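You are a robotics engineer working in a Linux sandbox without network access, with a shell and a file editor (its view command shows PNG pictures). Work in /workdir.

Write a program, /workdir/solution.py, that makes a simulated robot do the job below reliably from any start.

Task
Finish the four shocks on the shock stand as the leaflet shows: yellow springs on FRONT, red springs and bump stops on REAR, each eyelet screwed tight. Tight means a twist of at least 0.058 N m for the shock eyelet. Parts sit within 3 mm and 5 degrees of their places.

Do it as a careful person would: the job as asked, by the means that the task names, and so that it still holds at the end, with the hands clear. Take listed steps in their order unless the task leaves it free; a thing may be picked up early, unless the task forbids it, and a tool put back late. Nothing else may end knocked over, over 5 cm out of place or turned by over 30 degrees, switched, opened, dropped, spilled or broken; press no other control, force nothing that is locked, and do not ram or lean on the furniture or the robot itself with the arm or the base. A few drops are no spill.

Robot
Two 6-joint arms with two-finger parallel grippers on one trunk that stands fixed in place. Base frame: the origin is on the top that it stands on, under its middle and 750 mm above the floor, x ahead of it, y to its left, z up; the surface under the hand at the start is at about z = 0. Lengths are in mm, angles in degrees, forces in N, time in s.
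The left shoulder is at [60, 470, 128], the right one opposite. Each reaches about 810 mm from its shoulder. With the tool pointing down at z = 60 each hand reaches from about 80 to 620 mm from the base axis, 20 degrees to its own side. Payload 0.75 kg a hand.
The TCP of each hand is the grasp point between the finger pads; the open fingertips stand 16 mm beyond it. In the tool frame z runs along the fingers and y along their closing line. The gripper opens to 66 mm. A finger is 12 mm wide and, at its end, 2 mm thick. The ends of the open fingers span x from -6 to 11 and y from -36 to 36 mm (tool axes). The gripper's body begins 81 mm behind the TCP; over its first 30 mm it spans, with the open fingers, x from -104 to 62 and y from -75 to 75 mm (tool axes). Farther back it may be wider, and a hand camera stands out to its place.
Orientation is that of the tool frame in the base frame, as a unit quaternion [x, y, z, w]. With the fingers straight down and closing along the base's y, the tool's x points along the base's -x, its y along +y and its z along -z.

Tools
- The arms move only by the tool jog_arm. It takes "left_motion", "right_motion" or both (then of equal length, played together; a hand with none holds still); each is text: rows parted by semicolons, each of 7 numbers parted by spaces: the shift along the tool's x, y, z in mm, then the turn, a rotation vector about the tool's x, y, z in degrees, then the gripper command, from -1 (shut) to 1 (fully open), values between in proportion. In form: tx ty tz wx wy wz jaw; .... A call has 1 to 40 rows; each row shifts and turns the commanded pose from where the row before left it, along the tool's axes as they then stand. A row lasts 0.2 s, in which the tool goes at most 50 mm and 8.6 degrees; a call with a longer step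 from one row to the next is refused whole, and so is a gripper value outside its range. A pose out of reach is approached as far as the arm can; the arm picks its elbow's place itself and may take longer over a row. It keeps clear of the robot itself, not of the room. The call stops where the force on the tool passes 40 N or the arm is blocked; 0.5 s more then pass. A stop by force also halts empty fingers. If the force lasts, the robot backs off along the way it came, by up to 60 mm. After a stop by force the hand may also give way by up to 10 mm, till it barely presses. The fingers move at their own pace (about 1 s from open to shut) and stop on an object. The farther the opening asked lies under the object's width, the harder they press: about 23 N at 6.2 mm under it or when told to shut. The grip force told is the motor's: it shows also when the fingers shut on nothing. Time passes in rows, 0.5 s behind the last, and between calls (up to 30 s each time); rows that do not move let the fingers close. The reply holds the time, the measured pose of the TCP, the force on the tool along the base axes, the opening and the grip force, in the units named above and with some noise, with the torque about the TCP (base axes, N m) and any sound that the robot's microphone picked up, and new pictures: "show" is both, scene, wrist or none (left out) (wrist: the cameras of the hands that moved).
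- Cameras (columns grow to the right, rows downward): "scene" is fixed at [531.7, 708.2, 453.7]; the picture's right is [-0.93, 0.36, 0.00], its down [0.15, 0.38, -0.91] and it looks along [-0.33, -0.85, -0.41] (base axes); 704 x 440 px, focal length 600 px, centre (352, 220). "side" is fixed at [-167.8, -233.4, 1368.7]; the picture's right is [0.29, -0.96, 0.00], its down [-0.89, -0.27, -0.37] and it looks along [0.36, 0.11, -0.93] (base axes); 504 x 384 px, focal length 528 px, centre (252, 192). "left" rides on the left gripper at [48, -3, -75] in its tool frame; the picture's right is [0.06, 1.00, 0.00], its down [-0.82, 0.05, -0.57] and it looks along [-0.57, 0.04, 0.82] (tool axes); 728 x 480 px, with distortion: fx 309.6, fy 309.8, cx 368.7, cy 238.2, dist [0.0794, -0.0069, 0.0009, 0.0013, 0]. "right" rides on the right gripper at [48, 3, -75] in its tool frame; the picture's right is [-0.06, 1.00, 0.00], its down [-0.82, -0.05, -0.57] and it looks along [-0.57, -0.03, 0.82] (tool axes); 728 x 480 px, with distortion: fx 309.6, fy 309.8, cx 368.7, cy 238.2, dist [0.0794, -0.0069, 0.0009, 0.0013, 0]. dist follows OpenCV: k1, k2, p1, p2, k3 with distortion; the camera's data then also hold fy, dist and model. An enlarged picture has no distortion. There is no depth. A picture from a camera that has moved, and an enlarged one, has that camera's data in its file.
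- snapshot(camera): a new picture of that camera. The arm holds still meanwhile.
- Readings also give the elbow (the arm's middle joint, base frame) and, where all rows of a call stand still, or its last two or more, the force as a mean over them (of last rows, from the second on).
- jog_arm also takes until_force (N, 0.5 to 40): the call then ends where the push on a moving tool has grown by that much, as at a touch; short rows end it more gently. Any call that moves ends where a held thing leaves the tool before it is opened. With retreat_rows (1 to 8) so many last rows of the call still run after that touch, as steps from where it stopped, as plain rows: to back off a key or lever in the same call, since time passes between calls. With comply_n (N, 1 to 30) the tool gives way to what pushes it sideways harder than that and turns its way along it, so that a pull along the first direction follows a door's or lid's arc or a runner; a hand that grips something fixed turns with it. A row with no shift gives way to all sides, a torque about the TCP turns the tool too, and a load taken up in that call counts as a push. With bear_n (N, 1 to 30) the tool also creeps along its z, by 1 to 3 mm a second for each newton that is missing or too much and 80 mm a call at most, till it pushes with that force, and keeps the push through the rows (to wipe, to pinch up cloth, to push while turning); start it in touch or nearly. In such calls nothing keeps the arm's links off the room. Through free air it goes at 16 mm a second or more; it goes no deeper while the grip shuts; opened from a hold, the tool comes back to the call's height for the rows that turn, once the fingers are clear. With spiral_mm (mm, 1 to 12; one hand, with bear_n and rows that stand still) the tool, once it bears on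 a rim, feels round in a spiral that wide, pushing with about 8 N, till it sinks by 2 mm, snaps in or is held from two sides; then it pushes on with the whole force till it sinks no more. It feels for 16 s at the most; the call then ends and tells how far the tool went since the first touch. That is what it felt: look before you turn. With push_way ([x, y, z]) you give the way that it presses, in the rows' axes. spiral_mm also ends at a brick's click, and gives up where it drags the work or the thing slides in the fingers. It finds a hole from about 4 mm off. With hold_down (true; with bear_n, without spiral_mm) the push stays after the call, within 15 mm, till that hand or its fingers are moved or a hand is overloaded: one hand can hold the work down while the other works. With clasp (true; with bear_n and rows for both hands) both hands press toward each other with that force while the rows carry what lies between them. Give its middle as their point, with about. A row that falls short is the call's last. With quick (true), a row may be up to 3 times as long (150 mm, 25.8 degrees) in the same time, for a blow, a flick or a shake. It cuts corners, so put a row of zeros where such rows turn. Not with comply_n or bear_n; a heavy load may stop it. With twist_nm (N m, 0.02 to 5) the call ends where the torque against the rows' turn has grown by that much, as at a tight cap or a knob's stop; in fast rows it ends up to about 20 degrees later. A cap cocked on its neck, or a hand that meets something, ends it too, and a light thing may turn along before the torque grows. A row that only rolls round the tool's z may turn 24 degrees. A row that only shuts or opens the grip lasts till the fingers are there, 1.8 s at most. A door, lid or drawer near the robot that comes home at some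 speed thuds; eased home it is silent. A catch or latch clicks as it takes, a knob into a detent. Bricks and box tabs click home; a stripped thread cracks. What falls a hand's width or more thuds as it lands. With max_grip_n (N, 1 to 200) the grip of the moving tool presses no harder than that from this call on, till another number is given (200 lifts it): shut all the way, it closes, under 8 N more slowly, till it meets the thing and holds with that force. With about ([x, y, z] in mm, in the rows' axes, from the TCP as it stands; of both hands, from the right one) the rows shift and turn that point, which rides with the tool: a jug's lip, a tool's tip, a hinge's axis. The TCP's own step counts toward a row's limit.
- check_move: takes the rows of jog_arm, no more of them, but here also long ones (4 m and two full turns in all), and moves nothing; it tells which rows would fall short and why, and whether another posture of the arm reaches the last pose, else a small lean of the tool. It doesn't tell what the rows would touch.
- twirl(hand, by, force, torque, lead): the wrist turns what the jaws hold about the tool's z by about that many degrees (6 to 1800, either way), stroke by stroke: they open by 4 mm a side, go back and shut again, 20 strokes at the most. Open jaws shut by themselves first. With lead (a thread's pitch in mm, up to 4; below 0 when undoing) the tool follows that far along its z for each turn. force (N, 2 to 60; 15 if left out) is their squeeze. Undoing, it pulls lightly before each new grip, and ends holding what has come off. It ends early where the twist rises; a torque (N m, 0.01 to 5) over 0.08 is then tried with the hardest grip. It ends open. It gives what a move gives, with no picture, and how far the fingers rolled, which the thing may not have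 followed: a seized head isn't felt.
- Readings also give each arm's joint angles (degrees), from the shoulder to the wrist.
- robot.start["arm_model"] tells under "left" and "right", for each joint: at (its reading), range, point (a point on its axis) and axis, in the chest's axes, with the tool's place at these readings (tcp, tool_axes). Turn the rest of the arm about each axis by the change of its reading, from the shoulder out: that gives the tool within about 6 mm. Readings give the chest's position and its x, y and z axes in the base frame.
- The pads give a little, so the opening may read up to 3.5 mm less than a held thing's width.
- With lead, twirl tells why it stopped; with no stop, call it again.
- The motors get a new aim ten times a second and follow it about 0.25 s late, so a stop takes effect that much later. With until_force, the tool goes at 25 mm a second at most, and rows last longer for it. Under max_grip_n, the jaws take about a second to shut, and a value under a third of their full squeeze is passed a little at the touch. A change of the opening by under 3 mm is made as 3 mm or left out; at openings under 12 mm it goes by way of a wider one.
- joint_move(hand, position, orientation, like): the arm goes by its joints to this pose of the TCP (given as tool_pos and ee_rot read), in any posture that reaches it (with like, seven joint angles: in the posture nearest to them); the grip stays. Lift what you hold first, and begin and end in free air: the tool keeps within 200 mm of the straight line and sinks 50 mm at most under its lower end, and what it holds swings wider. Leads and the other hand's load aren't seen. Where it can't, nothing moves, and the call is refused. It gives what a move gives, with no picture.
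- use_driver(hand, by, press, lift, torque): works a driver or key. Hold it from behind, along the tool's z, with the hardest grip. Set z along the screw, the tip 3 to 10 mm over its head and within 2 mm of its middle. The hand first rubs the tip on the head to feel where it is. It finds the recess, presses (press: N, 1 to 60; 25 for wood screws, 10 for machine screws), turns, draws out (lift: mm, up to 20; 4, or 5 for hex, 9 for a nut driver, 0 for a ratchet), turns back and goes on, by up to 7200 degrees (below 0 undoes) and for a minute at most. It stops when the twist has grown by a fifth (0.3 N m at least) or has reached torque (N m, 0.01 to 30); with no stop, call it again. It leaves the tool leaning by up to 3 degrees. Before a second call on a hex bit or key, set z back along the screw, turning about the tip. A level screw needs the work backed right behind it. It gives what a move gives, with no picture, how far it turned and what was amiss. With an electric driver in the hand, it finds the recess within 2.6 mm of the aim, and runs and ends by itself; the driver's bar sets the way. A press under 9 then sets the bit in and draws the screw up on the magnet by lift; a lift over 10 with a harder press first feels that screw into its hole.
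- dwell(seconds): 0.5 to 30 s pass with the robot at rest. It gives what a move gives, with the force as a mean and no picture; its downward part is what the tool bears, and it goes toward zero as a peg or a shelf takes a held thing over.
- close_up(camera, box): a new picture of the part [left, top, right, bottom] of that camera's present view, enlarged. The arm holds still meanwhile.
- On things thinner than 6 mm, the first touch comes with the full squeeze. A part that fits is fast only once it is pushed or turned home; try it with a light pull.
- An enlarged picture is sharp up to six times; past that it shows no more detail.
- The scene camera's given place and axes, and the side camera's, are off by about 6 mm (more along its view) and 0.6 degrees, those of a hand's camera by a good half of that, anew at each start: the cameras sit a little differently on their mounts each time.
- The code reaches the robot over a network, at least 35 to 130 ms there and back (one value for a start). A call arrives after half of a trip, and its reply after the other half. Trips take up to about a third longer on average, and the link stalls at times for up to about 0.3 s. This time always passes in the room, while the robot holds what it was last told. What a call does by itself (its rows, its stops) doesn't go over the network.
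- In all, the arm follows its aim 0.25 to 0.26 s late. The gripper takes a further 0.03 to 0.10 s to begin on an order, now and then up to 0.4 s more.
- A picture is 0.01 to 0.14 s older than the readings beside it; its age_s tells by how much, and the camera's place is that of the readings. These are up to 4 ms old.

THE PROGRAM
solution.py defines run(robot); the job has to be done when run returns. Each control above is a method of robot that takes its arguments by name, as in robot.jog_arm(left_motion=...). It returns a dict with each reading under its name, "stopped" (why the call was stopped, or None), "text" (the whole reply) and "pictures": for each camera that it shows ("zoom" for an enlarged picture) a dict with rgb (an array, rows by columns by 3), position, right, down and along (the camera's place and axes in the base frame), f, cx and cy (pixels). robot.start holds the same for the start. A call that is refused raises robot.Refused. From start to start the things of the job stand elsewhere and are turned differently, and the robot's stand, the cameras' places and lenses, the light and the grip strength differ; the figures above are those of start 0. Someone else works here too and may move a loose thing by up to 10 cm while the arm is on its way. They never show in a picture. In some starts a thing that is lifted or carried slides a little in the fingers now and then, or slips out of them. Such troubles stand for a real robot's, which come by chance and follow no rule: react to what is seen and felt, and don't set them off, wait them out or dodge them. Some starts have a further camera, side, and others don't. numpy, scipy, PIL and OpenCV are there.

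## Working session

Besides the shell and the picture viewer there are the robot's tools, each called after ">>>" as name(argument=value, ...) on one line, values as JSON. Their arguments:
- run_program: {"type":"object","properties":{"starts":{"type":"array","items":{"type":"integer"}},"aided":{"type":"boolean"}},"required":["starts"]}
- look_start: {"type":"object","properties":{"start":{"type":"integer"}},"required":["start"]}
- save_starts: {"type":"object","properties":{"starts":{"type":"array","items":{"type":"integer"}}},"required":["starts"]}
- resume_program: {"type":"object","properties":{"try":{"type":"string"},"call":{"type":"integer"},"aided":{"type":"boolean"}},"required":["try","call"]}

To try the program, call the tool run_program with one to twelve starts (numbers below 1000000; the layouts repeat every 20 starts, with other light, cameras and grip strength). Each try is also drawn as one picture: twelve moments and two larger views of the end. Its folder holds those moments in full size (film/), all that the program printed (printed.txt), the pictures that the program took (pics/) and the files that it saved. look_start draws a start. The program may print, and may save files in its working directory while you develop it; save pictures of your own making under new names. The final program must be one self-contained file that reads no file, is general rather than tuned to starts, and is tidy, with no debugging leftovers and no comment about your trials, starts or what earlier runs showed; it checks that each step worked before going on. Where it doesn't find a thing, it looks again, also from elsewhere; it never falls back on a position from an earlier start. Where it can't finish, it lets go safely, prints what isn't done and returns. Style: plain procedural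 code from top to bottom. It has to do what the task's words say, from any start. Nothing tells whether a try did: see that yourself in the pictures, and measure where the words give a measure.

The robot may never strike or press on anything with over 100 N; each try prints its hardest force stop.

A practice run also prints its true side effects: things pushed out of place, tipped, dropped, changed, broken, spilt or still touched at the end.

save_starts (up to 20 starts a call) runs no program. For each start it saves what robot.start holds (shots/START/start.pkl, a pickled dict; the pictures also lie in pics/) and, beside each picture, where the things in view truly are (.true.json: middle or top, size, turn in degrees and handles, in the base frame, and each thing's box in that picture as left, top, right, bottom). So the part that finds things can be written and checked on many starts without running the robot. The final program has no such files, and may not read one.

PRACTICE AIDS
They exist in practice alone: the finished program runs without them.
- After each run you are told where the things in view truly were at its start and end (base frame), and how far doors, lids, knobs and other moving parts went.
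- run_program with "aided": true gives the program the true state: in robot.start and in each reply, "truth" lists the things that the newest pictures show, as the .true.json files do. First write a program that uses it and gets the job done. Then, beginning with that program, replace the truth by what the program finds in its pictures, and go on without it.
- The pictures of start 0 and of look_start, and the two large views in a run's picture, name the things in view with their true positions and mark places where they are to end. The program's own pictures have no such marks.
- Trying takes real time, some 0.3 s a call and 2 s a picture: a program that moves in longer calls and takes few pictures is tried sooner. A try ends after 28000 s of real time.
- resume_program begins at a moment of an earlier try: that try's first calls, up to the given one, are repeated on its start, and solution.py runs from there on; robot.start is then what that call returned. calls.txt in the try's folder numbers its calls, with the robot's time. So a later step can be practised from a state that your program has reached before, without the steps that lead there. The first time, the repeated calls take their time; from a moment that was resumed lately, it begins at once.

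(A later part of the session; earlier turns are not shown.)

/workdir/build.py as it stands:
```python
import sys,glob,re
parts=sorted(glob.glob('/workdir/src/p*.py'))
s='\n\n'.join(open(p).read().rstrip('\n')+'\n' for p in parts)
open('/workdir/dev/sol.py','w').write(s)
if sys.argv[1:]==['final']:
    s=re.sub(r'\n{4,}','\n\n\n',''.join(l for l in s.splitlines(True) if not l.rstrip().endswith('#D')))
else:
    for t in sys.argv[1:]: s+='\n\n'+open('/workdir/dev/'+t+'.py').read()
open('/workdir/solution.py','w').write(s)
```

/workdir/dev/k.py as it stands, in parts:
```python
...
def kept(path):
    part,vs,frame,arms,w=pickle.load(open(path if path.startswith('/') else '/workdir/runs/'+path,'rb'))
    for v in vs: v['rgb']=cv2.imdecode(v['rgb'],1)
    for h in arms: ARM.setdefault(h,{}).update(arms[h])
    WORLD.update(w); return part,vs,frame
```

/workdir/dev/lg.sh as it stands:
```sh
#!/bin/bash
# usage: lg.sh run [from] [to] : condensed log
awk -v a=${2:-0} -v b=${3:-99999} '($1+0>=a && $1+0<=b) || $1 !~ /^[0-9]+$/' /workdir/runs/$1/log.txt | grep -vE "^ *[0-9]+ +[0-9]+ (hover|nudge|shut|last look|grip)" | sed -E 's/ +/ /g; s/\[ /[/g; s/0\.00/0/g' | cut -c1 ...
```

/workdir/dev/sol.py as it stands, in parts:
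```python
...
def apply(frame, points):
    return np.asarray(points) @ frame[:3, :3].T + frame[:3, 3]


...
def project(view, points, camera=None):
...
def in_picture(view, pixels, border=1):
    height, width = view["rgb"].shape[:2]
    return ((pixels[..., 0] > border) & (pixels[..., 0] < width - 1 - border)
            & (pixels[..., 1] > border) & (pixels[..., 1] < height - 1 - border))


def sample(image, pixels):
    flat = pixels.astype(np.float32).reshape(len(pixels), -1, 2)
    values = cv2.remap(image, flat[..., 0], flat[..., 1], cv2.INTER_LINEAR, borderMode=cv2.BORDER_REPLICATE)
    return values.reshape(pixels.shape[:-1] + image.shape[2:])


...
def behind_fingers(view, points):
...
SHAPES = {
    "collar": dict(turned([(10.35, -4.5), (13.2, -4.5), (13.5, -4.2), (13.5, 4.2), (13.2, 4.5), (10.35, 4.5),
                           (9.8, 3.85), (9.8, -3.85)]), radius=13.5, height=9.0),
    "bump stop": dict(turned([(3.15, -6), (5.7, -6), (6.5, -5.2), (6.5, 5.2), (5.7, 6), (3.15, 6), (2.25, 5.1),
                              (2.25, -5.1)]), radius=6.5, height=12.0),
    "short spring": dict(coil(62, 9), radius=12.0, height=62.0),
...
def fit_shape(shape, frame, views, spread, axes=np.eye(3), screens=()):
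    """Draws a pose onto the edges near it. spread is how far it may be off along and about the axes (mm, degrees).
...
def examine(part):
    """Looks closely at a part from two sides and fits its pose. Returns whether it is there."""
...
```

```bash
cd /workdir; cat src/p2_grid.py src/p4_shapes.py
```

```text
# ---------------------------------------------------------------- pictures, and the camera's place from the mat's grid

def rays(view, pixels):
    """Directions in the camera's frame, with a depth of one."""
    matrix = np.array([[view["f"], 0, view["cx"]], [0, view.get("fy", view["f"]), view["cy"]], [0, 0, 1.0]])
    flat = cv2.undistortPoints(np.asarray(pixels, float).reshape(-1, 1, 2), matrix,
                               np.asarray(view.get("dist", np.zeros(5)), float)).reshape(-1, 2)
    return np.c_[flat, np.ones(len(flat))]


def project(view, points, camera=None):
    camera = view["camera"] if camera is None else camera
    local = (points - camera[:3, 3]) @ camera[:3, :3]
    depth = np.maximum(local[..., 2], 1e-3)
    x, y = np.clip(local[..., 0] / depth, -2, 2), np.clip(local[..., 1] / depth, -2, 2)
    if "dist" in view:
        k1, k2, p1, p2, k3 = view["dist"]
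        r = x * x + y * y
        gain = 1 + r * (k1 + r * (k2 + r * k3))
        x, y = x * gain + 2 * p1 * x * y + p2 * (r + 2 * x * x), y * gain + p1 * (r + 2 * y * y) + 2 * p2 * x * y
    return np.stack([view["f"] * x + view["cx"], view.get("fy", view["f"]) * y + view["cy"]], -1)


def in_picture(view, pixels, border=1):
    height, width = view["rgb"].shape[:2]
    return ((pixels[..., 0] > border) & (pixels[..., 0] < width - 1 - border)
            & (pixels[..., 1] > border) & (pixels[..., 1] < height - 1 - border))


def sample(image, pixels):
    flat = pixels.astype(np.float32).reshape(len(pixels), -1, 2)
    values = cv2.remap(image, flat[..., 0], flat[..., 1], cv2.INTER_LINEAR, borderMode=cv2.BORDER_REPLICATE)
    return values.reshape(pixels.shape[:-1] + image.shape[2:])


def on_level(camera, directions, height):
    directions = directions @ camera[:3, :3].T
    depth = (height - camera[2, 3]) / np.minimum(directions[:, 2], -1e-3)
    return camera[:3, 3] + directions * depth[:, None], depth


def top_view(view, image, camera, xs, ys, height=MAT_Z):
    points = np.stack(np.broadcast_arrays(xs[:, None], ys[None, :], height), -1).astype(np.float32)
    pixels = project(view, points, camera.astype(np.float32))
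    return sample(image, pixels), in_picture(view, pixels)


def peak(values):
    return np.clip(0.5 * (values[0] - values[2]) / np.minimum(values[0] - 2 * values[1] + values[2], -1e-9), -1, 1)


def grid_waves(fine, valid):
    """For patches of a top view that show the grid: their middles and the grid's two wave vectors."""
    size, bins = 56, np.arange(-36, 37) / 256
    transform = np.exp(-2j * np.pi * np.outer(bins, np.arange(size))) * np.hanning(size)
    along, across = np.meshgrid(bins, bins, indexing="ij")
    sector = (along > 0.075) & (along < 0.13) & (np.abs(across) < 0.3 * along)
    band = np.abs(np.hypot(along, across) - 0.1) < 0.04
    middles, waves = [], []
    for i in range(0, len(fine) - size, 24):
        for j in range(0, len(fine) - size, 24):
            if valid[i:i + size, j:j + size].mean() < 0.8:
                continue
            spectrum = np.abs(transform @ fine[i:i + size, j:j + size] @ transform.T)
            found = []
            for power in (spectrum, spectrum.T):
                a, b = np.unravel_index(np.argmax(power * sector), power.shape)
                if power[a, b] >= max(4 * np.median(power[band]), power[a - 1:a + 2, b - 1:b + 2].max()):
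                    found.append([bins[a] + peak(power[a - 1:a + 2, b]) / 256,
                                  bins[b] + peak(power[a, b - 1:b + 2]) / 256])
            if len(found) == 2:
                middles.append([i + 27.5, j + 27.5])
                waves.append([found[0], found[1][::-1]])
    return np.array(middles), np.array(waves)


def rough_grid_fit(view, grey, camera):
    """Finds the camera's attitude and height from the grid's look, and its place within one cell."""
    xs, ys = camera[0, 3] + np.arange(-320, 320.0), camera[1, 3] + np.arange(-320, 320.0)

    def fine_detail():
        image, valid = top_view(view, grey, camera, xs, ys)
        return np.clip(image - cv2.GaussianBlur(image, (0, 0), 3), -0.04, 0.04) * valid, valid

    for _ in range(2):
        middles, waves = grid_waves(*fine_detail())
        if len(middles) < 4:
            return None
        offsets = np.c_[middles - 320, np.full(len(middles), MAT_Z - camera[2, 3])]

        def misfit(change):
            def moved(points):
                turned = points @ rot(change[:3]).T
                return turned[:, :2] / turned[:, 2:] * points[:, 2:] * (1 + change[3])
            slopes = np.stack([moved(offsets + axis) - moved(offsets) for axis in (X, Y)], 2)
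            return np.r_[(slopes - 10 * waves).ravel(), 0.02 * change]

        change = np.zeros(4)
        for scale in (0.02, 0.007):
            change = least_squares(misfit, change, loss="cauchy", f_scale=scale).x
        good = np.abs(misfit(change)[:-4].reshape(-1, 4)).max(1) < 0.04
        if good.sum() < 3:
            return None
        directions = offsets[good] @ camera[:3, :3]
        camera = pose(rot(change[:3]) @ camera[:3, :3], camera[:3, 3] + Z * (camera[2, 3] - MAT_Z) * change[3])
    patches = on_level(camera, directions, MAT_Z)[0]
    middle = patches[np.argmin(np.linalg.norm(patches - patches.mean(0), axis=1))]
    weight = sum(np.outer(np.exp(-(xs - x) ** 2 / 400), np.exp(-(ys - y) ** 2 / 400))
                 * np.exp(-((x - middle[0]) ** 2 + (y - middle[1]) ** 2) / 2e4) for x, y, _ in patches)
    fine = fine_detail()[0] * weight
    phases = np.angle([fine.sum(1) @ np.exp(0.2j * np.pi * xs), fine.sum(0) @ np.exp(0.2j * np.pi * ys)])
    return shift(np.r_[-phases / (0.2 * np.pi), 0]) @ camera


def grid_line_points(view, grey, camera):
    """The brightest line across each side of each cell: ray, axis, strength and cell."""
    half = int(np.clip((camera[2, 3] - MAT_Z) * 1.6, 200, 330) // 10)
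    corner = np.round(camera[:2, 3] / 10) * 10 - half * 10
    steps = np.arange(40 * half + 20) * 0.5 - 5
    image, valid = top_view(view, grey, camera, corner[0] + steps, corner[1] + steps)
    found = []
    for axis, (values, seen) in enumerate(((image, valid), (image.T, valid.T))):
        values = values[:, 10:-10].reshape(len(steps), 2 * half, 20)[:, :, 3:18].mean(2)
        values = cv2.GaussianBlur(values, (1, 0), sigmaX=0.01, sigmaY=1.4)
        seen = seen[:, 10:-10].reshape(2 * half + 1, 20, 2 * half, 20).all((1, 3))
        ridge = 2 * values - np.roll(values, 2, 0) - np.roll(values, -2, 0)
        ridge, values = (a.reshape(2 * half + 1, 20, 2 * half).transpose(0, 2, 1) for a in (ridge, values))
        best = ridge[..., 2:19].argmax(2) + 2
        around = [np.take_along_axis(ridge, (best + k)[..., None], 2)[..., 0] for k in (-1, 0, 1)]
        strength = around[1]
        good = (seen & (strength > 0.004) & (strength < 0.25) & (np.ptp(values, axis=2) < 0.04 + 3 * strength)
                & (np.abs(values[..., -1] - values[..., 0]) < 0.06 + strength))
        line, cell = np.nonzero(good)
        rows = np.zeros((len(line), 7))
        rows[:, axis] = corner[axis] + line * 10 + ((best + peak(around))[good] - 10) * 0.5
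        rows[:, 1 - axis] = corner[1 - axis] + cell * 10 + 5
        rows[:, 2], rows[:, 3], rows[:, 4] = MAT_Z, axis, strength[good]
        rows[:, 5 + axis], rows[:, 6 - axis] = line, cell
        found.append(rows)
    found = np.vstack(found)
    local = apply(inverse(camera), found[:, :3])
    return local / local[:, 2:], found[:, 3].astype(int), found[:, 4], found[:, 5:].astype(int)


def fine_grid_fit(view, grey, camera, trust):
    """Moves the camera until the lines seen lie on the grid. trust is how far off it may be, in mm."""
    start = camera
    prior = np.diag(np.r_[[trust] * 3, [trust / 250] * 3] ** -2)
    for scales in ((1.5, 1, 0.7), (0.7, 0.5, 0.35), (0.35, 0.3))[trust < 2:]:
        directions, axis, strength, cell = grid_line_points(view, grey, camera)
        if len(axis) < 60:
            return None
        each = np.arange(len(axis))
        for scale in scales:
            points, depth = on_level(camera, directions, MAT_Z)
            offsets = points - camera[:3, 3]
            miss = wrap(points[each, axis], 10)
            slope = np.eye(3)[axis]
            slope[:, 2] = -offsets[each, axis] / offsets[:, 2]
            pixel = np.maximum(np.linalg.norm(slope, axis=1) * depth / view["f"], 0.4)
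            hit = (1 + (miss / (scale * np.maximum(1, pixel))) ** 2) ** -2 * (pixel < 2.2)
            hits = np.zeros((2, *cell.max(0) + 2), np.float32)
            hits[axis, cell[:, 0], cell[:, 1]] = hit
            support = np.sqrt(np.abs(cv2.blur(hits[0], (3, 3)) * cv2.blur(hits[1], (3, 3))))[cell[:, 0], cell[:, 1]]
            weight = hit * (support / (0.3 * pixel)) ** 2
            slope = np.c_[slope, np.cross(offsets, slope)]
            drift = np.r_[camera[:3, 3] - start[:3, 3], rotvec(camera[:3, :3] @ start[:3, :3].T)]
            normal = slope.T * weight @ slope + prior
            change = -np.linalg.solve(normal, slope.T * weight @ miss + prior @ drift)
            camera = pose(rot(change[3:]) @ camera[:3, :3], camera[:3, 3] + change[:3])
    good = (hit > 0.3) & (support > 0.45)
    if good.sum() < 40:
        return None
    return {"camera": camera, "points": points[good], "axis": axis[good], "strength": strength[good],
            "covariance": np.linalg.inv(normal)}


def bold_phase(fit):
    """Where the bold lines lie within their period of 50 mm, along x and y."""
    phases = []
    for axis in (0, 1):
        mine = fit["axis"] == axis
        number = np.round(fit["points"][mine, axis] / 10).astype(int) % 5
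        phases.append(10.0 * np.argmax([np.median(fit["strength"][mine][number == k]) if (number == k).sum() > 3
                                        else 0 for k in range(5)]))
    return np.array(phases)


def first_grid_fit(view, grey, expected):
    """A fit for an arm that is not yet calibrated. The bold lines tell which cell is which."""
    rough = rough_grid_fit(view, grey, expected)
    fit = None if rough is None else fine_grid_fit(view, grey, rough, 20.0)
    if fit is None or len(fit["points"]) < 200:
        return None
    moved = fit["camera"][:2, 3] - expected[:2, 3]
    bold = WORLD.setdefault("bold", bold_phase(fit) - np.round(moved / 10) * 10)
    move = np.r_[wrap(moved + bold - bold_phase(fit), 50) - moved, 0]
    return dict(fit, camera=shift(move) @ fit["camera"], points=fit["points"] + move)


def locate(view):
    """Gives a view its camera's true pose, from the grid where it shows, which also calibrates the arm."""
    hand = view["hand"]
    read, count = camera_as_read(view) @ inverse(ARM[hand]["mount"]), len(ARM[hand]["sightings"])
    expected = tool_at(hand, joints(hand, read)) @ camera_mount(hand)
    grey = np.log(view["rgb"].astype(np.float32).mean(2) + 25)
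    fit = first_grid_fit(view, grey, expected) if count < 6 else fine_grid_fit(view, grey, expected, 1.0)
    if fit is None and count >= 3:
        fit = fine_grid_fit(view, grey, expected, 2.5)
    if fit is None:
        view.update(camera=expected, mat=np.zeros((0, 3)))
    else:
        view.update(camera=fit["camera"], mat=fit["points"])
        calibrate(hand, read, fit["camera"], fit["covariance"])
    return view


def as_view(picture, hand):
    return dict(picture, cx=picture["cx"] - 0.5, cy=picture["cy"] - 0.5, hand=hand, gap=ARM[hand]["gap"])


def look(hand):
    return locate(as_view(WORLD["robot"].snapshot(camera=hand)["pictures"][hand], hand))


def tool_in(view):
    return view["camera"] @ inverse(camera_mount(view["hand"]))


def enlarge(view, centre, size):
    """An enlarged picture of a ball of space, taken while the arm still stands where it took the view."""
    u, v = project(view, np.asarray(centre, float))
    half = np.clip(0.55 * size * view["f"] / np.linalg.norm(centre - view["camera"][:3, 3]), 40, 230)
    height, width = view["rgb"].shape[:2]
    u, v = np.clip(u, 1.5 * half, width - 1.5 * half), np.clip(v, half, height - half)
    box = [int(u - 1.5 * half), int(v - half), int(u + 1.5 * half), int(v + half)]
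    zoom = as_view(WORLD["robot"].close_up(camera=view["hand"], box=box)["pictures"]["zoom"], view["hand"])
    return dict(zoom, camera=view["camera"] @ inverse(camera_as_read(view)) @ camera_as_read(zoom))


def look_across(hand, centre, size):
    """An enlarged picture of a hand's work, from the camera of the other hand, which is parked."""
    other = HANDS[hand == "left"]
    ARM[other]["outlook"] = ARM[other]["outlook"] or look(other)
    return dict(enlarge(ARM[other]["outlook"], centre, size), watched=[(true_tool(hand), ARM[hand]["gap"])])


def look_twice(hand, centre, size):
    """Enlarged pictures of a place from a hand's own camera and from across the board."""
    return [enlarge(look(hand), centre, size), look_across(hand, centre, size)]


def behind_fingers(view, points):
    hidden = np.zeros(points.shape[:-1], bool)
    for tool, gap in [(tool_in(view), view["gap"])] + view.get("watched", []):
        eye, ends = apply(inverse(tool), view["camera"][:3, 3]), apply(inverse(tool), points)
        for side in (-1, 1):
            normals = np.array([[0, 0, 1], [0, -side, 0], [0, side, 0.21], [1, 0, 0.23], [-1, 0, 0.29]])
            limits = np.array([17, 1 - gap / 2, 6.5 + gap / 2, 12.5, 8.5])
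            rates = (ends - eye) @ normals.T
            shares = (limits - normals @ eye) / np.where(rates == 0, 1e-9, rates)
            hidden |= np.where(rates < 0, shares, 0).max(-1) < np.where(rates >= 0, shares, 1).min(-1)
    return hidden
# ---------------------------------------------------------------- the shapes of the parts

def turned(profile):
    """A solid of revolution from its outline (radius, height), which runs upward on the outside.

    Its curves are rows of point, tangent, thickness and length: the rims, and the axes of its cylinders.
    """
    profile, curves = np.array(profile, float), []
    for (radius, low), (next_radius, high) in zip(profile, np.roll(profile, -1, 0)):
        count = int(3.2 * radius) + 8
        for angle in np.arange(count) * 2 * np.pi / count if radius else ():
            outward = np.array([np.cos(angle), np.sin(angle), 0])
            curves.append([*(outward * radius + Z * low), *np.cross(Z, outward), 0, 2 * np.pi * radius / count])
        if radius == next_radius and high > low + 1:
            count = int((high - low) / 2) + 1
            curves += [[0, 0, low + (i + 0.5) * (high - low) / count, *Z, side * radius, (high - low) / count]
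                       for i in range(count) for side in (-1, 1)]
    corner = np.array([-1, profile[:, 1].min() - 0.5])
    outline = np.round((np.where(profile == 0, [-1, 0], profile) - corner) * 20).astype(np.int32)
    section = cv2.fillPoly(np.zeros(outline.max(0)[::-1] + 10, np.uint8), [outline], 1)
    return {"curves": np.array(curves), "solids": [(np.eye(4), cv2.erode(section, np.ones((5, 5))), corner)]}


def coil(height, turns, radius=11.0, wire=0.74, closed=1.0):
    """A coil spring with closed ends."""
    along = np.linspace(0, turns, int(turns * 18))
    ends = np.array([wire, wire + 2 * wire * closed])
    heights = np.interp(along, [0, closed, turns - closed, turns], np.r_[ends, height - ends[::-1]]) - height / 2
    points = np.c_[radius * np.cos(2 * np.pi * along), radius * np.sin(2 * np.pi * along), heights]
    sides = wire * (-1) ** np.arange(len(along))
    return {"curves": np.c_[points, unit(np.gradient(points, axis=0)), sides, np.full(len(along), 2.0)], "solids": []}


def placed(shape, frame):
    curves = shape["curves"]
    return {"curves": np.c_[apply(frame, curves[:, :3]), curves[:, 3:6] @ frame[:3, :3].T, curves[:, 6:]],
            "solids": [(local @ inverse(frame), section, corner) for local, section, corner in shape["solids"]]}


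def joined(*pieces):
    return {"curves": np.vstack([piece["curves"] for piece in pieces]),
            "solids": [solid for piece in pieces for solid in piece["solids"]]}


def shock_shape(body, tip):
    """A bare shock whose body and shaft reach so high above the stand."""
    return turned([(0, 0), (12, 0), (12, 10.9), (9.45, 11.9), (9.45, body - 1.8), (7.8, body), (6.5, body),
                   (6.5, body + 4.8), (5.5, body + 6), (2, body + 6), (2, tip - 0.9), (1.1, tip), (0, tip)])


SHAPES = {
    "collar": dict(turned([(10.35, -4.5), (13.2, -4.5), (13.5, -4.2), (13.5, 4.2), (13.2, 4.5), (10.35, 4.5),
                           (9.8, 3.85), (9.8, -3.85)]), radius=13.5, height=9.0),
    "bump stop": dict(turned([(3.15, -6), (5.7, -6), (6.5, -5.2), (6.5, 5.2), (5.7, 6), (3.15, 6), (2.25, 5.1),
                              (2.25, -5.1)]), radius=6.5, height=12.0),
    "short spring": dict(coil(62, 9), radius=12.0, height=62.0),
    "long spring": dict(coil(76, 11), radius=12.0, height=76.0),
    "cup": dict(turned([(3.5, -6.1), (8.9, -6.1), (9.9, -5.2), (9.9, -2.6), (13, -2.6), (13, 6.1), (2.25, 6.1),
                        (2.25, -4.95)]), radius=13.0, height=12.2),
    "eyelet": dict(joined(turned([(3.1, -14.2), (5.5, -14.2), (5.5, -0.75), (3, 2.5), (0, 2.5), (0, -12)]),
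                          placed(turned([(1.5, -3.5), (4.35, -3.5), (7.5, -3.5), (7.5, 3.5), (4.35, 3.5), (1.5, 3.5)]),
                                 pose(rot(X * np.pi / 2), Z * 6.7))), radius=7.5, height=28.4),
    "FRONT": dict(shock_shape(52, 99.3), body=52.0, tip=99.3, spring="short spring"),
    "REAR": dict(shock_shape(62, 113.3), body=62.0, tip=113.3, spring="long spring")}


def seat_level(kind, shock):
    """The height of a part's underside when it is in its place on a shock."""
    shape = SHAPES[shock["kind"]]
    spring_top = 21 + SHAPES[shape["spring"]]["height"]
    return STAND_Z + {"collar": 12, "bump stop": shape["body"] + 6, shape["spring"]: 21, "cup": spring_top - 3.5,
                      "eyelet": spring_top + 8.7}[kind]


def tip_level(shock):
    return STAND_Z + SHAPES[shock["kind"]]["tip"]


def entry_level(kind, shock):
    """The height of a part's underside where its close fit on the shock begins."""
    return STAND_Z + SHAPES[shock["kind"]]["body"] if kind == "collar" or "spring" in kind else tip_level(shock)


def shock_outline(shock):
    """Radius and top of cylinders that enclose a shock as it now is."""
    return [(12.0, STAND_Z + 12), (9.5, STAND_Z + SHAPES[shock["kind"]]["body"] + 6), (5.0, tip_level(shock))] + [
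        (SHAPES[kind]["radius"], level + SHAPES[kind]["height"]) for kind, level in shock["parts"].items()]


def stand_shape():
    """The four shocks with the round parts that they carry, in the stand's frame. Springs only hide things."""
    pieces = []
    for shock in WORLD["shocks"]:
        pieces.append(placed(SHAPES[shock["kind"]], shift(Y * shock["along"])))
        for kind, level in shock["parts"].items():
            shape, half = SHAPES[kind], SHAPES[kind]["height"] / 2
            if "spring" in kind:
                shape = dict(turned([(9.8, -half), (12, -half), (12, half), (9.8, half)]), curves=np.zeros((0, 8)))
            if kind != "eyelet":
                pieces.append(placed(shape, shift([0, shock["along"], level + half - STAND_Z])))
    return joined(*pieces)


# ---------------------------------------------------------------- fitting a shape to the edges in pictures

def edge_field(view):
    """Thin ridges along the picture's edges, as vectors of twice their direction and a length of up to one."""
    if "edges" not in view:
        image = cv2.GaussianBlur(np.log(view["rgb"].astype(np.float32) + 20), (0, 0), 1.0)
        across, down = (cv2.Sobel(image, -1, *order, scale=0.125) for order in ((1, 0), (0, 1)))
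        field = np.dstack([(across ** 2 - down ** 2).mean(2), 2 * (across * down).mean(2)])
        strength = np.linalg.norm(field, axis=2) + 1e-9
        ridges = cv2.morphologyEx(np.sqrt(strength), cv2.MORPH_TOPHAT, np.ones((7, 7))) ** 2
        floor = 0.005 ** 2 + 12 * cv2.blur(np.minimum(ridges, 4 * np.median(ridges)), (25, 25))
        view["edges"] = field * (ridges / strength / (cv2.dilate(ridges, np.ones((3, 3))) + floor))[..., None]
    return view["edges"]


def visible_edges(shape, frame, view, screens=()):
    """Points on a shape's edges that a view shows, the directions across them, and the lengths they stand for."""
    curves, eye = shape["curves"], view["camera"][:3, 3]
    points, tangents, thickness = apply(frame, curves[:, :3]), curves[:, 3:6] @ frame[:3, :3].T, curves[:, 6:7]
    across = np.cross(tangents, eye - points)
    lean = np.clip(thickness / (np.linalg.norm(across, axis=1, keepdims=True) + 1e-6), -1, 1)
    points = points + thickness * (np.sqrt(1 - lean ** 2) * unit(across) + lean * np.cross(unit(across), tangents))
    toward = unit(eye - points)
    across = np.cross(tangents, toward)
    seen = in_picture(view, project(view, points), 4) & ~behind_fingers(view, points) & (np.abs(lean[:, 0]) < 1)
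    for other, place in [(shape, frame), *screens]:
        for local, section, corner in other["solids"]:
            local = local @ inverse(place)
            start, way = apply(local, points[seen]), toward[seen] @ local[:3, :3].T
            steps = np.r_[0.4, 0.8, 1.4, np.arange(2.2, 12, 1.2), np.arange(12, 90, 3)]
            x, y, z = (start[:, i:i + 1] + way[:, i:i + 1] * steps for i in range(3))
            columns = np.clip((np.hypot(x, y) - corner[0]) * 20, 0, section.shape[1] - 1).astype(int)
            rows = np.clip((z - corner[1]) * 20, 0, len(section) - 1).astype(int)
            seen[seen] = ~section[rows, columns].any(1)
    return points[seen], unit(across[seen]), (curves[:, 7] * np.linalg.norm(across, axis=1))[seen]


def edge_match(view, field, points, across, moves):
    """How well the field agrees with each edge point for each move, given as multiples of some directions."""
    amounts, directions = moves
    pixels = project(view, points)
    normals = unit(project(view, points + across) - pixels)
    slopes = np.stack([project(view, points + direction) - pixels for direction in directions], 1)
    values = sample(field, pixels[:, None].astype(np.float32) + amounts.astype(np.float32) @ slopes.astype(np.float32))
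    return (values[..., 0] * (normals[:, :1] ** 2 - normals[:, 1:] ** 2)
            + values[..., 1] * 2 * normals[:, :1] * normals[:, 1:])


def fit_shape(shape, frame, views, spread, axes=np.eye(3), screens=()):
    """Draws a pose onto the edges near it. spread is how far it may be off along and about the axes (mm, degrees).

    Returns the pose, the length of edge that it explains less that which is missing, and the share that is there.
    """
    start, own = frame, np.kron(np.eye(2), frame[:3, :3].T @ axes)
    prior = own * (np.repeat([1, DEG], 3) * spread) ** -2 @ own.T
    for width in np.geomspace(1.2, 0.16, 12):
        normal, pull, found, total = prior.copy(), np.zeros(6), 0.0, 1e-6
        offsets = np.linspace(-2.5, 2.5, 2 * int(width * 20) + 11) * width
        for view in views:
            points, across, lengths = visible_edges(shape, frame, view, screens)
            if len(points) == 0:
                continue
            match = edge_match(view, edge_field(view), points, across, (offsets[:, None], [across]))
            match = np.maximum(match, 0) ** 2 * np.exp(-0.5 * (offsets / width) ** 2)
            weight = lengths * match.max(1)
            miss = match @ offsets / (match.sum(1) + 1e-6)
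            slope = np.c_[across @ frame[:3, :3], np.cross(points - frame[:3, 3], across) @ frame[:3, :3]]
            normal += slope.T * weight @ slope / (2 * width + 0.7) ** 2
            pull += slope.T * weight @ miss / (2 * width + 0.7) ** 2
            found, total = found + weight.sum(), total + lengths.sum()
        drift = inverse(start) @ frame
        change = np.linalg.solve(normal, 1.4 * pull - prior @ np.r_[drift[:3, 3], rotvec(drift[:3, :3])])
        frame = frame @ pose(rot(change[3:]), change[:3])
    return frame, found - 0.2 * total, found / total


def search(shape, frames, views, spans, spread, axes=np.eye(3), screens=()):
    """Tries poses at all shifts up to plus and minus the spans, and fits those that match the edges best."""
    counts = [int(np.linalg.norm(span) / 1.2) for span in spans]
    moves = 1.2 * np.stack(np.meshgrid(*[np.arange(-count, count + 1) for count in counts]), -1).reshape(-1, len(spans))
    directions, guesses = unit(np.array(spans)), []
    fields = [cv2.GaussianBlur(edge_field(view), (0, 0),
                               0.7 * view["f"] / np.linalg.norm(view["camera"][:3, 3] - frames[0][:3, 3]))
              for view in views]
    for frame in frames:
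        scores = np.zeros(len(moves))
        for view, field in zip(views, fields):
            points, across, lengths = visible_edges(shape, frame, view, screens)
            if len(points):
                scores += lengths @ edge_match(view, field, points, across, (moves, directions)) / lengths.sum() ** 0.6
        guesses.append((scores.max(), shift(moves[scores.argmax()] @ directions) @ frame))
    guesses.sort(key=lambda guess: -guess[0])
    return max((fit_shape(shape, frame, views, spread, axes, screens) for _, frame in guesses[:6]),
               key=lambda fit: fit[1])


def attitudes(kind):
    """The ways in which a part may stand, lean or lie."""
    def tipped(tilts, count, spins):
        return [rot(Z * turn) @ rot(X * tilt * DEG) @ rot(Z * spin * DEG) for tilt in tilts for spin in spins
                for turn in np.linspace(0, 2 * np.pi, int(count * np.sin(tilt * DEG)) + 1, endpoint=False)]
    if kind == "eyelet":
        return tipped([0], 1, range(0, 180, 15)) + tipped([97], 24, [0]) + tipped([80], 24, [90])
    if "spring" in kind:
        return tipped([0], 1, range(0, 360, 30)) + tipped([90], 40, range(0, 360, 120))
    return tipped(range(0, 181 if kind == "cup" else 91, 15), 24, [0])


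def lowest_point(shape, rotation):
    return ((shape["curves"][:, :3] @ rotation[2]) - np.abs(shape["curves"][:, 6]) * (not shape["solids"])).min()


def find_pose(kind, views, place, levels, reach):
    """The best fit of a part that rests on one of the levels near a place."""
    shape = SHAPES[kind]
    frames = [pose(rotation, [*place[:2], level - lowest_point(shape, rotation)])
              for rotation in attitudes(kind) for level in levels]
    return search(shape, frames, views, [X * reach, Y * reach], [5, 5, 5, 30, 30, 30])
```

```bash
cd /workdir; W=170 bash dev/lg.sh 032_start44 385 400; echo ...; W=170 bash dev/lg.sh 032_start44 398 520 | head -70
```

```text
 390 664 on shock long spring [0.40 -0.22 1.05] [0 0.31 -2.00] 25.73 0.29
 390 664 == checkpoint longspring-28
 398 677 examine long spring [429.55 178.99 54.00] [430.02 179.97 52.64] 0.17 -9.65 0.19
 398 677 SURVEY
...
 398 677 examine long spring [429.55 178.99 54.00] [430.02 179.97 52.64] 0.17 -9.65 0.19
 398 677 SURVEY
 444 770 examine long spring [430.80 176.50 54.00] [430.08 180.02 54.91] 0.15 -9.47 0.19
 450 782 examine long spring [530.47 145.29 38.00] [521.74 128.72 11.54] 86.92 -67.82 0.08
 458 797 examine long spring [329.64 -74.53 72.00] [350.28 -64.49 71.03] 0.72 -15.45 0.18
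 466 813 examine long spring [430.77 202.56 54.00] [430.90 182.07 53.42] 0.71 -41.98 0.14
 472 825 examine long spring [329.52 -12.18 72.00] [348.86 -7.26 72.09] 1.81 -97.02 0.07
 478 838 examine long spring [472.67 41.07 54.00] [482.23 41.30 10.25] 88.12 -74.32 0.06
 484 851 examine long spring [364.65 -53.19 72.00] [348.05 -68.80 73.13] 0.91 -45.55 0.14
 492 866 examine long spring [474.47 -216.93 54.00] [477.47 -202.45 11.59] 92.80 -78.87 0.05
 492 866 SURVEY
```

```bash
cd /workdir; cat runs/032_start44/printed.txt; awk '$1>=640 && $1<=700' runs/032_start44/log.txt | sed -E 's/ +/ /g; s/\[ /[/g' | cut -c1-170
```

```text
Mishap: the left arm was stopped: stopped in row 6 (left hand): the held thing left the tool; the commanded pose is now the measured one.
The eyelet of the outer REAR shock is tight at 0.14 N m.
The eyelet of the inner REAR shock is tight at 0.10 N m.
The eyelet of the inner FRONT shock is tight at 0.12 N m.
The eyelet of the outer FRONT shock is tight at 0.11 N m.
All four shocks are finished.
 642 1082 last look [-0.02 -0.08 -0.03] 35.82 0.46
 643 1083 hover [-1.70 1.33 -0.76]
 644 1083 hover [-1.11 -0.43 0.62]
 645 1084 nudge [0.82 -0.61 1.07] [0.00 1.54 0.55 0.32 -1.72 0.00] [0.00 -0.03 -0.19 0.15 0.11 0.07] [0.10 -0.30 2.30] 38.60
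 646 1085 shut [0.82 -0.71 0.97] 24.60
 647 1086 nudge [-0.29 1.62 -0.45] [0.00 -1.41 -0.79 -0.12 2.32 0.00] [0.07 -0.15 0.32 0.03 -0.07 0.13] [0.10 -1.00 -2.60] 24.60
 647 1087 mount cup 28.00 300.00 4.00 1.37 44.75
 648 1088 !! jog_arm stopped in row 6 (left hand): the held thing left the tool; the commanded pose is now the measured one
 648 1088 TROUBLE the left arm was stopped: stopped in row 6 (left hand): the held thing left the tool; the commanded pose is now the measured one
 657 1097 examine cup [420.22 359.68 6.10] [419.01 361.18 5.95] 0.29 58.93 0.42
 657 1098 grip left 3.07 90.00 -20.00
 660 1101 last look [0.13 -0.10 -0.02] 26.08 0.40
 661 1103 hover [1.30 -1.89 0.95]
 662 1104 hover [0.47 -0.45 -0.45]
 663 1105 nudge [0.22 -0.21 0.08] [0.00 1.57 0.75 0.43 -2.01 -1.15] [0.08 -0.04 -0.02 -0.19 -0.09 0.11] [1.10 0.30 2.20] 37.80
 664 1105 shut [-0.16 0.02 -0.52] 24.60
 665 1107 nudge [-2.30 0.57 -1.85] [0.00 -1.55 -0.87 -0.36 2.35 1.30] [0.04 0.10 0.27 -0.25 0.04 -0.12] [-1.10 0.30 -2.70] 24.60
 665 1107 mount cup 28.00 300.00 4.00 1.78 72.07
 670 1116 held [0.06 0.25 0.01] [0.03 0.14 -0.08] (75.04 0.59) (75.49 0.59)
 670 1116 stand [-0.02 -0.19 -0.03] [0.02 0.01 0.09] 125.62 0.35
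 671 1118 hover [0.16 -0.41 -0.36]
 672 1120 sink [0.77 -0.66 1.24] 4 [0.00 0.50 2.00] 24.20
 673 1123 sink [0.78 -0.54 2.15] 4 [-0.10 0.40 1.90] 24.20
 674 1126 nudge [0.12 -0.56 -3.13] [0.00 -0.73 2.35 -0.19 -2.83 0.56] [-0.03 0.59 -0.39 0.01 0.35 -0.23] [4.90 -5.50 0.80] 24.20
 676 1128 nudge [-0.62 1.78 -5.84] [0.00 -0.66 -1.95 0.08 2.60 0.00] [0.05 0.34 0.48 0.02 -0.11 0.08] [0.30 -0.20 -3.30] 38.20
 679 1131 on shock cup [0.04 -0.03 -0.10] [0.42 0.40 -0.00] 40.64 0.52
 679 1131 == checkpoint cup84
 679 1131 SURVEY
```

```bash
cd /workdir; W=170 bash dev/lg.sh 032_start44 492 560 | head -30; cat dev/t36.py; cat dev/k.py; ls runs/032_start44/kept | sed -n 30,60p | tr '\n' ' '
```

```text
 492 866 examine long spring [474.47 -216.93 54.00] [477.47 -202.45 11.59] 92.80 -78.87 0.05
 492 866 SURVEY
 536 940 examine long spring [443.09 187.46 54.00] [429.74 179.97 54.22] 0.18 0.77 0.20
 547 956 mount long spring -28.00 285.00 0 1.22 42.56
 552 964 held [-0.36 0.27 -0.17] [-0.01 -0.87 0.40] (76.46 0.34) (76.76 0.34)
 552 964 stand [0.03 -0.10 -0] [-0.01 -0 0.01] 39.27 0.25
 559 974 sink [-0.14 -0.18 4.13] 4 [-1.10 1.10 1.60] 22.60
 560 976 sink [-0.14 0.40 2.75] 4 [-3.50 2.80 -1.20] 22.60
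from k import *
ims=[]
for f in sys.argv[1:]:
    part,vs,frame=kept(glob.glob('/workdir/runs/'+f+'*')[0]); sh=SHAPES[part['kind']]
    for v in vs: ims.append(overlay(v,sh,frame,20+sh['height']*1.2,300))
tiles(ims,'a',4)
from off import *
def kept(path):
    part,vs,frame,arms,w=pickle.load(open(path if path.startswith('/') else '/workdir/runs/'+path,'rb'))
    for v in vs: v['rgb']=cv2.imdecode(v['rgb'],1)
    for h in arms: ARM.setdefault(h,{}).update(arms[h])
    WORLD.update(w); return part,vs,frame
0300_held.pkl 0313_seat.pkl 0321_examine.pkl 0324_last.pkl 0336_held.pkl 0348_seat.pkl 0356_examine.pkl 0359_last.pkl 0372_held.pkl 0390_seat.pkl 0398_examine.pkl 0444_examine.pkl 0450_examine.pkl 0458_examine.pkl 0466_examine.pkl 0472_examine.pkl 0478_examine.pkl 0484_examine.pkl 0492_examine.pkl 0536_examine.pkl 0539_last.pkl 0552_held.pkl 0567_seat.pkl 0575_examine.pkl 0578_last.pkl 0589_held.pkl 0601_seat.pkl 0607_examine.pkl 0610_last.pkl 0620_held.pkl 0631_seat.pkl 
```

```bash
cd /workdir; grep -h " examine " runs/03[12]_start*/log.txt | sed -E 's/ +/ /g; s/\[ /[/g' | awk '{k=$4; if($4=="long"||$4=="short"||$4=="bump")k=$4"_"$5; print k, $NF, $(NF-1)}' | sort -k1,1 -k2,2n | awk '{a[$1]=a[$1]" "$2} END{for(k in a) print k":"a[k]}'
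```

```text
long_spring: 0.05 0.06 0.07 0.08 0.14 0.14 0.18 0.19 0.19 0.20 0.21 0.22 0.27 0.27 0.27 0.28 0.28 0.29 0.29 0.29 0.31
eyelet: 0.35 0.37 0.37 0.38 0.39 0.40 0.40 0.41 0.41 0.41 0.42 0.43 0.43 0.43 0.44 0.44 0.46 0.46 0.46 0.46 0.48 0.48 0.49 0.49 0.52 0.54 0.54 0.55 0.55 0.56 0.56 0.57 0.57 0.58 0.59
short_spring: 0.25 0.25 0.27 0.29 0.30 0.30 0.30 0.32 0.32 0.32 0.32 0.33
bump_stop: 0.36 0.43 0.43 0.45 0.46 0.50 0.51 0.51 0.51 0.52 0.53 0.54
cup: 0.39 0.41 0.42 0.43 0.44 0.44 0.44 0.45 0.45 0.46 0.47 0.47 0.47 0.49 0.49 0.51 0.51 0.53 0.53 0.53 0.53 0.53 0.54 0.54 0.55 0.55 0.55 0.55 0.58 0.59 0.61
collar: 0.20 0.46 0.47 0.49 0.49 0.51 0.51 0.52 0.52 0.54 0.54 0.55 0.55 0.55 0.55 0.55 0.55 0.56 0.56 0.56 0.56 0.56 0.57 0.57 0.58 0.58 0.58 0.58 0.59
```

```bash
cd /workdir; python3 dev/t36.py 032_start44/kept/0398 032_start44/kept/0444 032_start44/kept/0536 032_start44/kept/0356 2>&1 | tail -3
```

```text
(no output)
```

View /workdir/v/a.png

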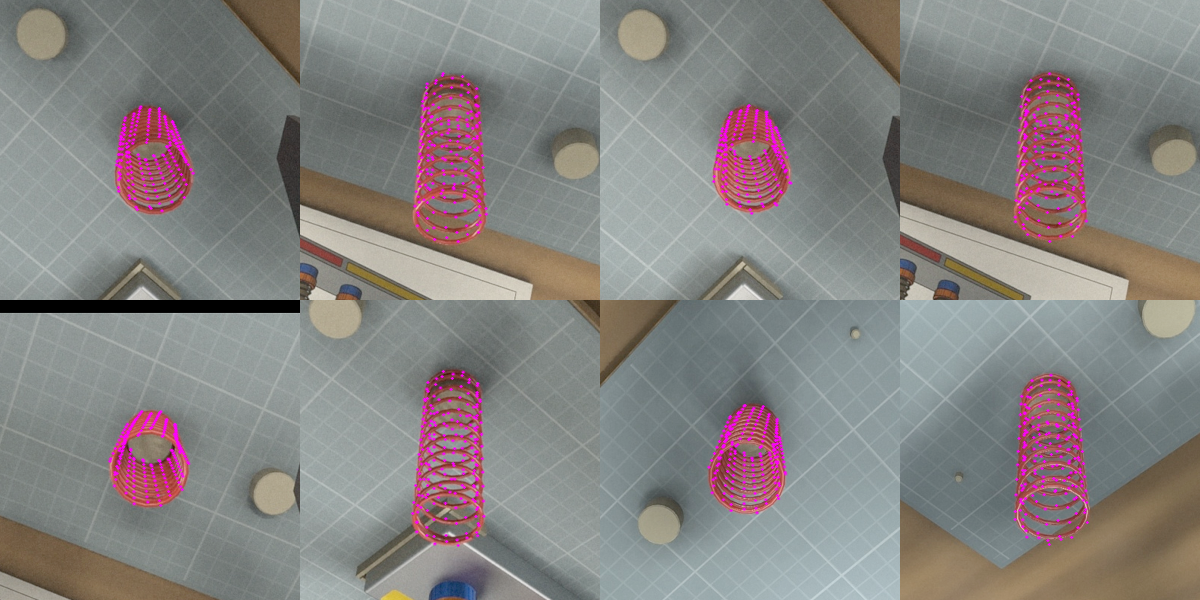

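```bash
cd /workdir; python3 build.py hooks r3 >/dev/null; cat > dev/t40.py <<'EOF'
from k import *
import re
def tint(kind,frame,views):
    out=[]
    for v in vs:
        pts=apply(frame,SHAPES[kind]['curves'][:,:3]); px=project(v,pts); ok=in_picture(v,px)&~behind_fingers(v,pts)
        out.append(sample(np.log(v['rgb'].astype(np.float32)+12),px[ok]) if ok.any() else np.zeros((0,3)))
    c=np.vstack(out); red,yel=c[:,0]-c[:,1],c[:,1]-c[:,2]
    return np.median(red),np.median(yel),np.percentile(red,25),np.percentile(yel,25)
for f in sorted(glob.glob('/workdir/runs/03[12]*/kept/*examine.pkl')):
    part,vs,frame=kept(f)
    if 'spring' not in part['kind']: continue
    fr,sc,sh=fit_shape(SHAPES[part['kind']],frame,vs,[1,1,1,3,3,3])
    print(f[14:25],f[-16:-12],part['kind'][:5],'%.2f'%sh,np.round(tint(part['kind'],frame,vs),2),np.round(frame[:3,3]))
EOF
python3 dev/t40.py
```

```text
031_start45 0273 short 0.28 [ 0.19  0.93  0.18  0.82] [ 430.00 -230.00   47.00]
031_start45 0316 short 0.28 [ 0.18  0.99  0.17  0.85] [ 442.00  168.00   47.00]
031_start45 0354 long  0.29 [ 0.84  0.11  0.76  0.09] [ 430.00 -288.00   54.00]
031_start45 0392 long  0.25 [ 0.83  0.10  0.74  0.07] [ 430.00   90.00   54.00]
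031_start55 0268 short 0.29 [ 0.12  0.82  0.11  0.71] [ 430.00 -130.00   47.00]
031_start55 0307 short 0.29 [ 0.14  0.91  0.13  0.73] [ 430.00  248.00   47.00]
031_start55 0344 long  0.27 [ 0.74  0.00  0.66 -0.02] [ 430.00 -188.00   54.00]
031_start55 0386 long  0.26 [ 0.80  0.01  0.69 -0.01] [ 430.00  190.00   54.00]
032_start44 0283 short 0.27 [ 0.13  0.85  0.12  0.75] [ 430.00 -140.00   47.00]
032_start44 0321 short 0.22 [ 0.18  0.98  0.16  0.85] [ 439.00  257.00   47.00]
032_start44 0356 long  0.28 [ 0.77  0.07  0.67  0.05] [ 430.00 -198.00   55.00]
032_start44 0398 long  0.17 [ 0.83  0.10  0.74  0.08] [ 430.00  180.00   53.00]
032_start44 0444 long  0.17 [ 0.83  0.11  0.75  0.08] [ 430.00  180.00   55.00]
032_start44 0450 long  0.08 [ 0.04  0.10  0.01  0.06] [ 522.00  129.00   12.00]
032_start44 0458 long  0.17 [ 0.71  0.09  0.46  0.05] [350.00 -64.00  71.00]
032_start44 0466 long  0.14 [ 0.72  0.09  0.40  0.05] [ 431.00  182.00   53.00]
032_start44 0472 long  0.07 [ 0.11  0.23 -0.05  0.03] [349.00  -7.00  72.00]
032_start44 0478 long  0.06 [-0.05  0.04 -0.06  0.03] [ 482.00   41.00   10.00]
032_start44 0484 long  0.13 [ 0.69  0.12  0.40  0.09] [348.00 -69.00  73.00]
032_start44 0492 long  0.05 [-0.11 -0.01 -0.12 -0.02] [ 477.00 -202.00   12.00]
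032_start44 0536 long  0.19 [ 0.83  0.10  0.72  0.08] [ 430.00  180.00   54.00]
032_start46 0337 short 0.27 [ 0.07  0.84  0.06  0.74] [ 413.00 -204.00   47.00]
032_start46 0377 short 0.30 [ 0.14  0.94  0.13  0.81] [ 430.00  188.00   47.00]
032_start46 0416 long  0.26 [ 0.71  0.03  0.62  0.01] [ 430.00 -248.00   54.00]
032_start46 0453 long  0.27 [ 0.78  0.08  0.68  0.06] [ 430.00  130.00   54.00]
032_start53 0257 short 0.23 [ 0.15  0.86  0.13  0.75] [ 440.00 -130.00   47.00]
032_start53 0293 short 0.30 [ 0.14  0.93  0.12  0.72] [ 440.00  248.00   47.00]
032_start53 0330 long  0.19 [ 0.78  0.04  0.68  0.02] [ 440.00 -188.00   53.00]
032_start53 0366 long  0.25 [ 0.78  0.05  0.67  0.03] [ 440.00  190.00   54.00]
032_start58 0282 short 0.23 [ 0.16  0.87  0.15  0.78] [ 430.00 -140.00   47.00]
032_start58 0322 short 0.30 [ 0.15  1.03  0.14  0.86] [ 443.00  257.00   47.00]
032_start58 0361 long  0.19 [ 0.80  0.08  0.72  0.06] [ 430.00 -198.00   54.00]
032_start58 0404 long  0.27 [ 0.81  0.08  0.71  0.06] [ 430.00  180.00   54.00]
```

```bash
cd /workdir; cat > dev/t41.py <<'EOF'
import glob,re,collections,sys
D=collections.defaultdict(list)
for f in sorted(glob.glob('/workdir/runs/%s*/log.txt'%sys.argv[1])):
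    kind=None
    for l in open(f):
        w=l.split()
        if len(w)<4: continue
        t=' '.join(w[2:])
        m=re.match(r'examine (collar|bump stop|short spring|long spring|cup|eyelet)',t)
        if m: kind=m.group(1); D['examine',kind].append(float(w[-1]))
        elif t.startswith('last look'): D['last',kind].append(float(w[-1]))
        elif t.startswith('held'): D['held',kind].append(max(float(w[-1][:-1]),float(w[-3][:-1])))
        elif t.startswith('on shock'): D['on shock',kind].append(float(w[-1]))
        elif t.startswith('stand'): D['stand',kind].append(float(w[-1]))
import numpy as np
for k in sorted(D,key=str):
    v=np.sort(D[k]); print('%-28s n=%3d'%(k,len(v)),v[:7],'med',np.median(v))
EOF
python3 dev/t41.py '03[12]'
```

```text
('examine', 'bump stop')     n= 12 [0.36 0.43 0.43 0.45 0.46 0.5  0.51] med 0.505
('examine', 'collar')        n= 29 [0.2  0.46 0.47 0.49 0.49 0.51 0.51] med 0.55
('examine', 'cup')           n= 31 [0.39 0.41 0.42 0.43 0.44 0.44 0.44] med 0.51
('examine', 'eyelet')        n= 35 [0.35 0.37 0.37 0.38 0.39 0.4  0.4 ] med 0.46
('examine', 'long spring')   n= 21 [0.05 0.06 0.07 0.08 0.14 0.14 0.18] med 0.21
('examine', 'short spring')  n= 12 [0.25 0.25 0.27 0.29 0.3  0.3  0.3 ] med 0.3
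('held', 'bump stop')        n= 13 [0.21 0.27 0.31 0.31 0.31 0.31 0.32] med 0.32
('held', 'collar')           n= 27 [0.46 0.46 0.47 0.49 0.49 0.49 0.5 ] med 0.53
('held', 'cup')              n= 29 [0.27 0.38 0.38 0.38 0.38 0.39 0.39] med 0.43
('held', 'eyelet')           n= 76 [0.13 0.19 0.2  0.21 0.24 0.24 0.26] med 0.42
('held', 'long spring')      n= 12 [0.31 0.32 0.33 0.34 0.34 0.34 0.35] med 0.345
('held', 'short spring')     n= 12 [0.3  0.32 0.33 0.33 0.34 0.35 0.35] med 0.35
('last', 'bump stop')        n= 12 [0.42 0.48 0.49 0.5  0.54 0.55 0.55] med 0.55
('last', 'collar')           n= 28 [0.01 0.45 0.49 0.52 0.52 0.52 0.53] med 0.575
('last', 'cup')              n= 31 [0.36 0.4  0.4  0.43 0.43 0.46 0.46] med 0.53
('last', 'eyelet')           n= 35 [0.41 0.41 0.44 0.44 0.45 0.45 0.48] med 0.53
('last', 'long spring')      n= 12 [0.21 0.24 0.25 0.28 0.28 0.3  0.31] med 0.305
('last', 'short spring')     n= 12 [0.28 0.31 0.31 0.32 0.33 0.34 0.36] med 0.35
('on shock', 'bump stop')    n= 12 [0.3  0.31 0.32 0.34 0.38 0.38 0.38] med 0.38
('on shock', 'collar')       n= 24 [0.31 0.34 0.4  0.4  0.41 0.42 0.42] med 0.45
('on shock', 'cup')          n= 24 [0.38 0.38 0.43 0.44 0.44 0.45 0.45] med 0.5
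('on shock', 'eyelet')       n= 75 [0.27 0.28 0.29 0.3  0.32 0.32 0.34] med 0.41
('on shock', 'long spring')  n= 12 [0.23 0.24 0.26 0.27 0.29 0.29 0.3 ] med 0.295
('on shock', 'short spring') n= 12 [0.22 0.3  0.3  0.32 0.33 0.34 0.34] med 0.34
('stand', 'bump stop')       n= 13 [0.3  0.35 0.36 0.37 0.37 0.38 0.38] med 0.38
('stand', 'collar')          n= 24 [0.31 0.32 0.33 0.34 0.35 0.36 0.36] med 0.37
('stand', 'cup')             n= 24 [0.3  0.3  0.3  0.31 0.31 0.31 0.31] med 0.33
('stand', 'eyelet')          n= 56 [0.25 0.25 0.25 0.25 0.26 0.26 0.27] med 0.31
('stand', 'long spring')     n= 12 [0.25 0.26 0.26 0.27 0.27 0.29 0.3 ] med 0.295
('stand', 'short spring')    n= 12 [0.27 0.28 0.29 0.3  0.3  0.31 0.33] med 0.32
('stand', None)              n=  6 [0.29 0.32 0.34 0.34 0.35 0.36] med 0.34
```

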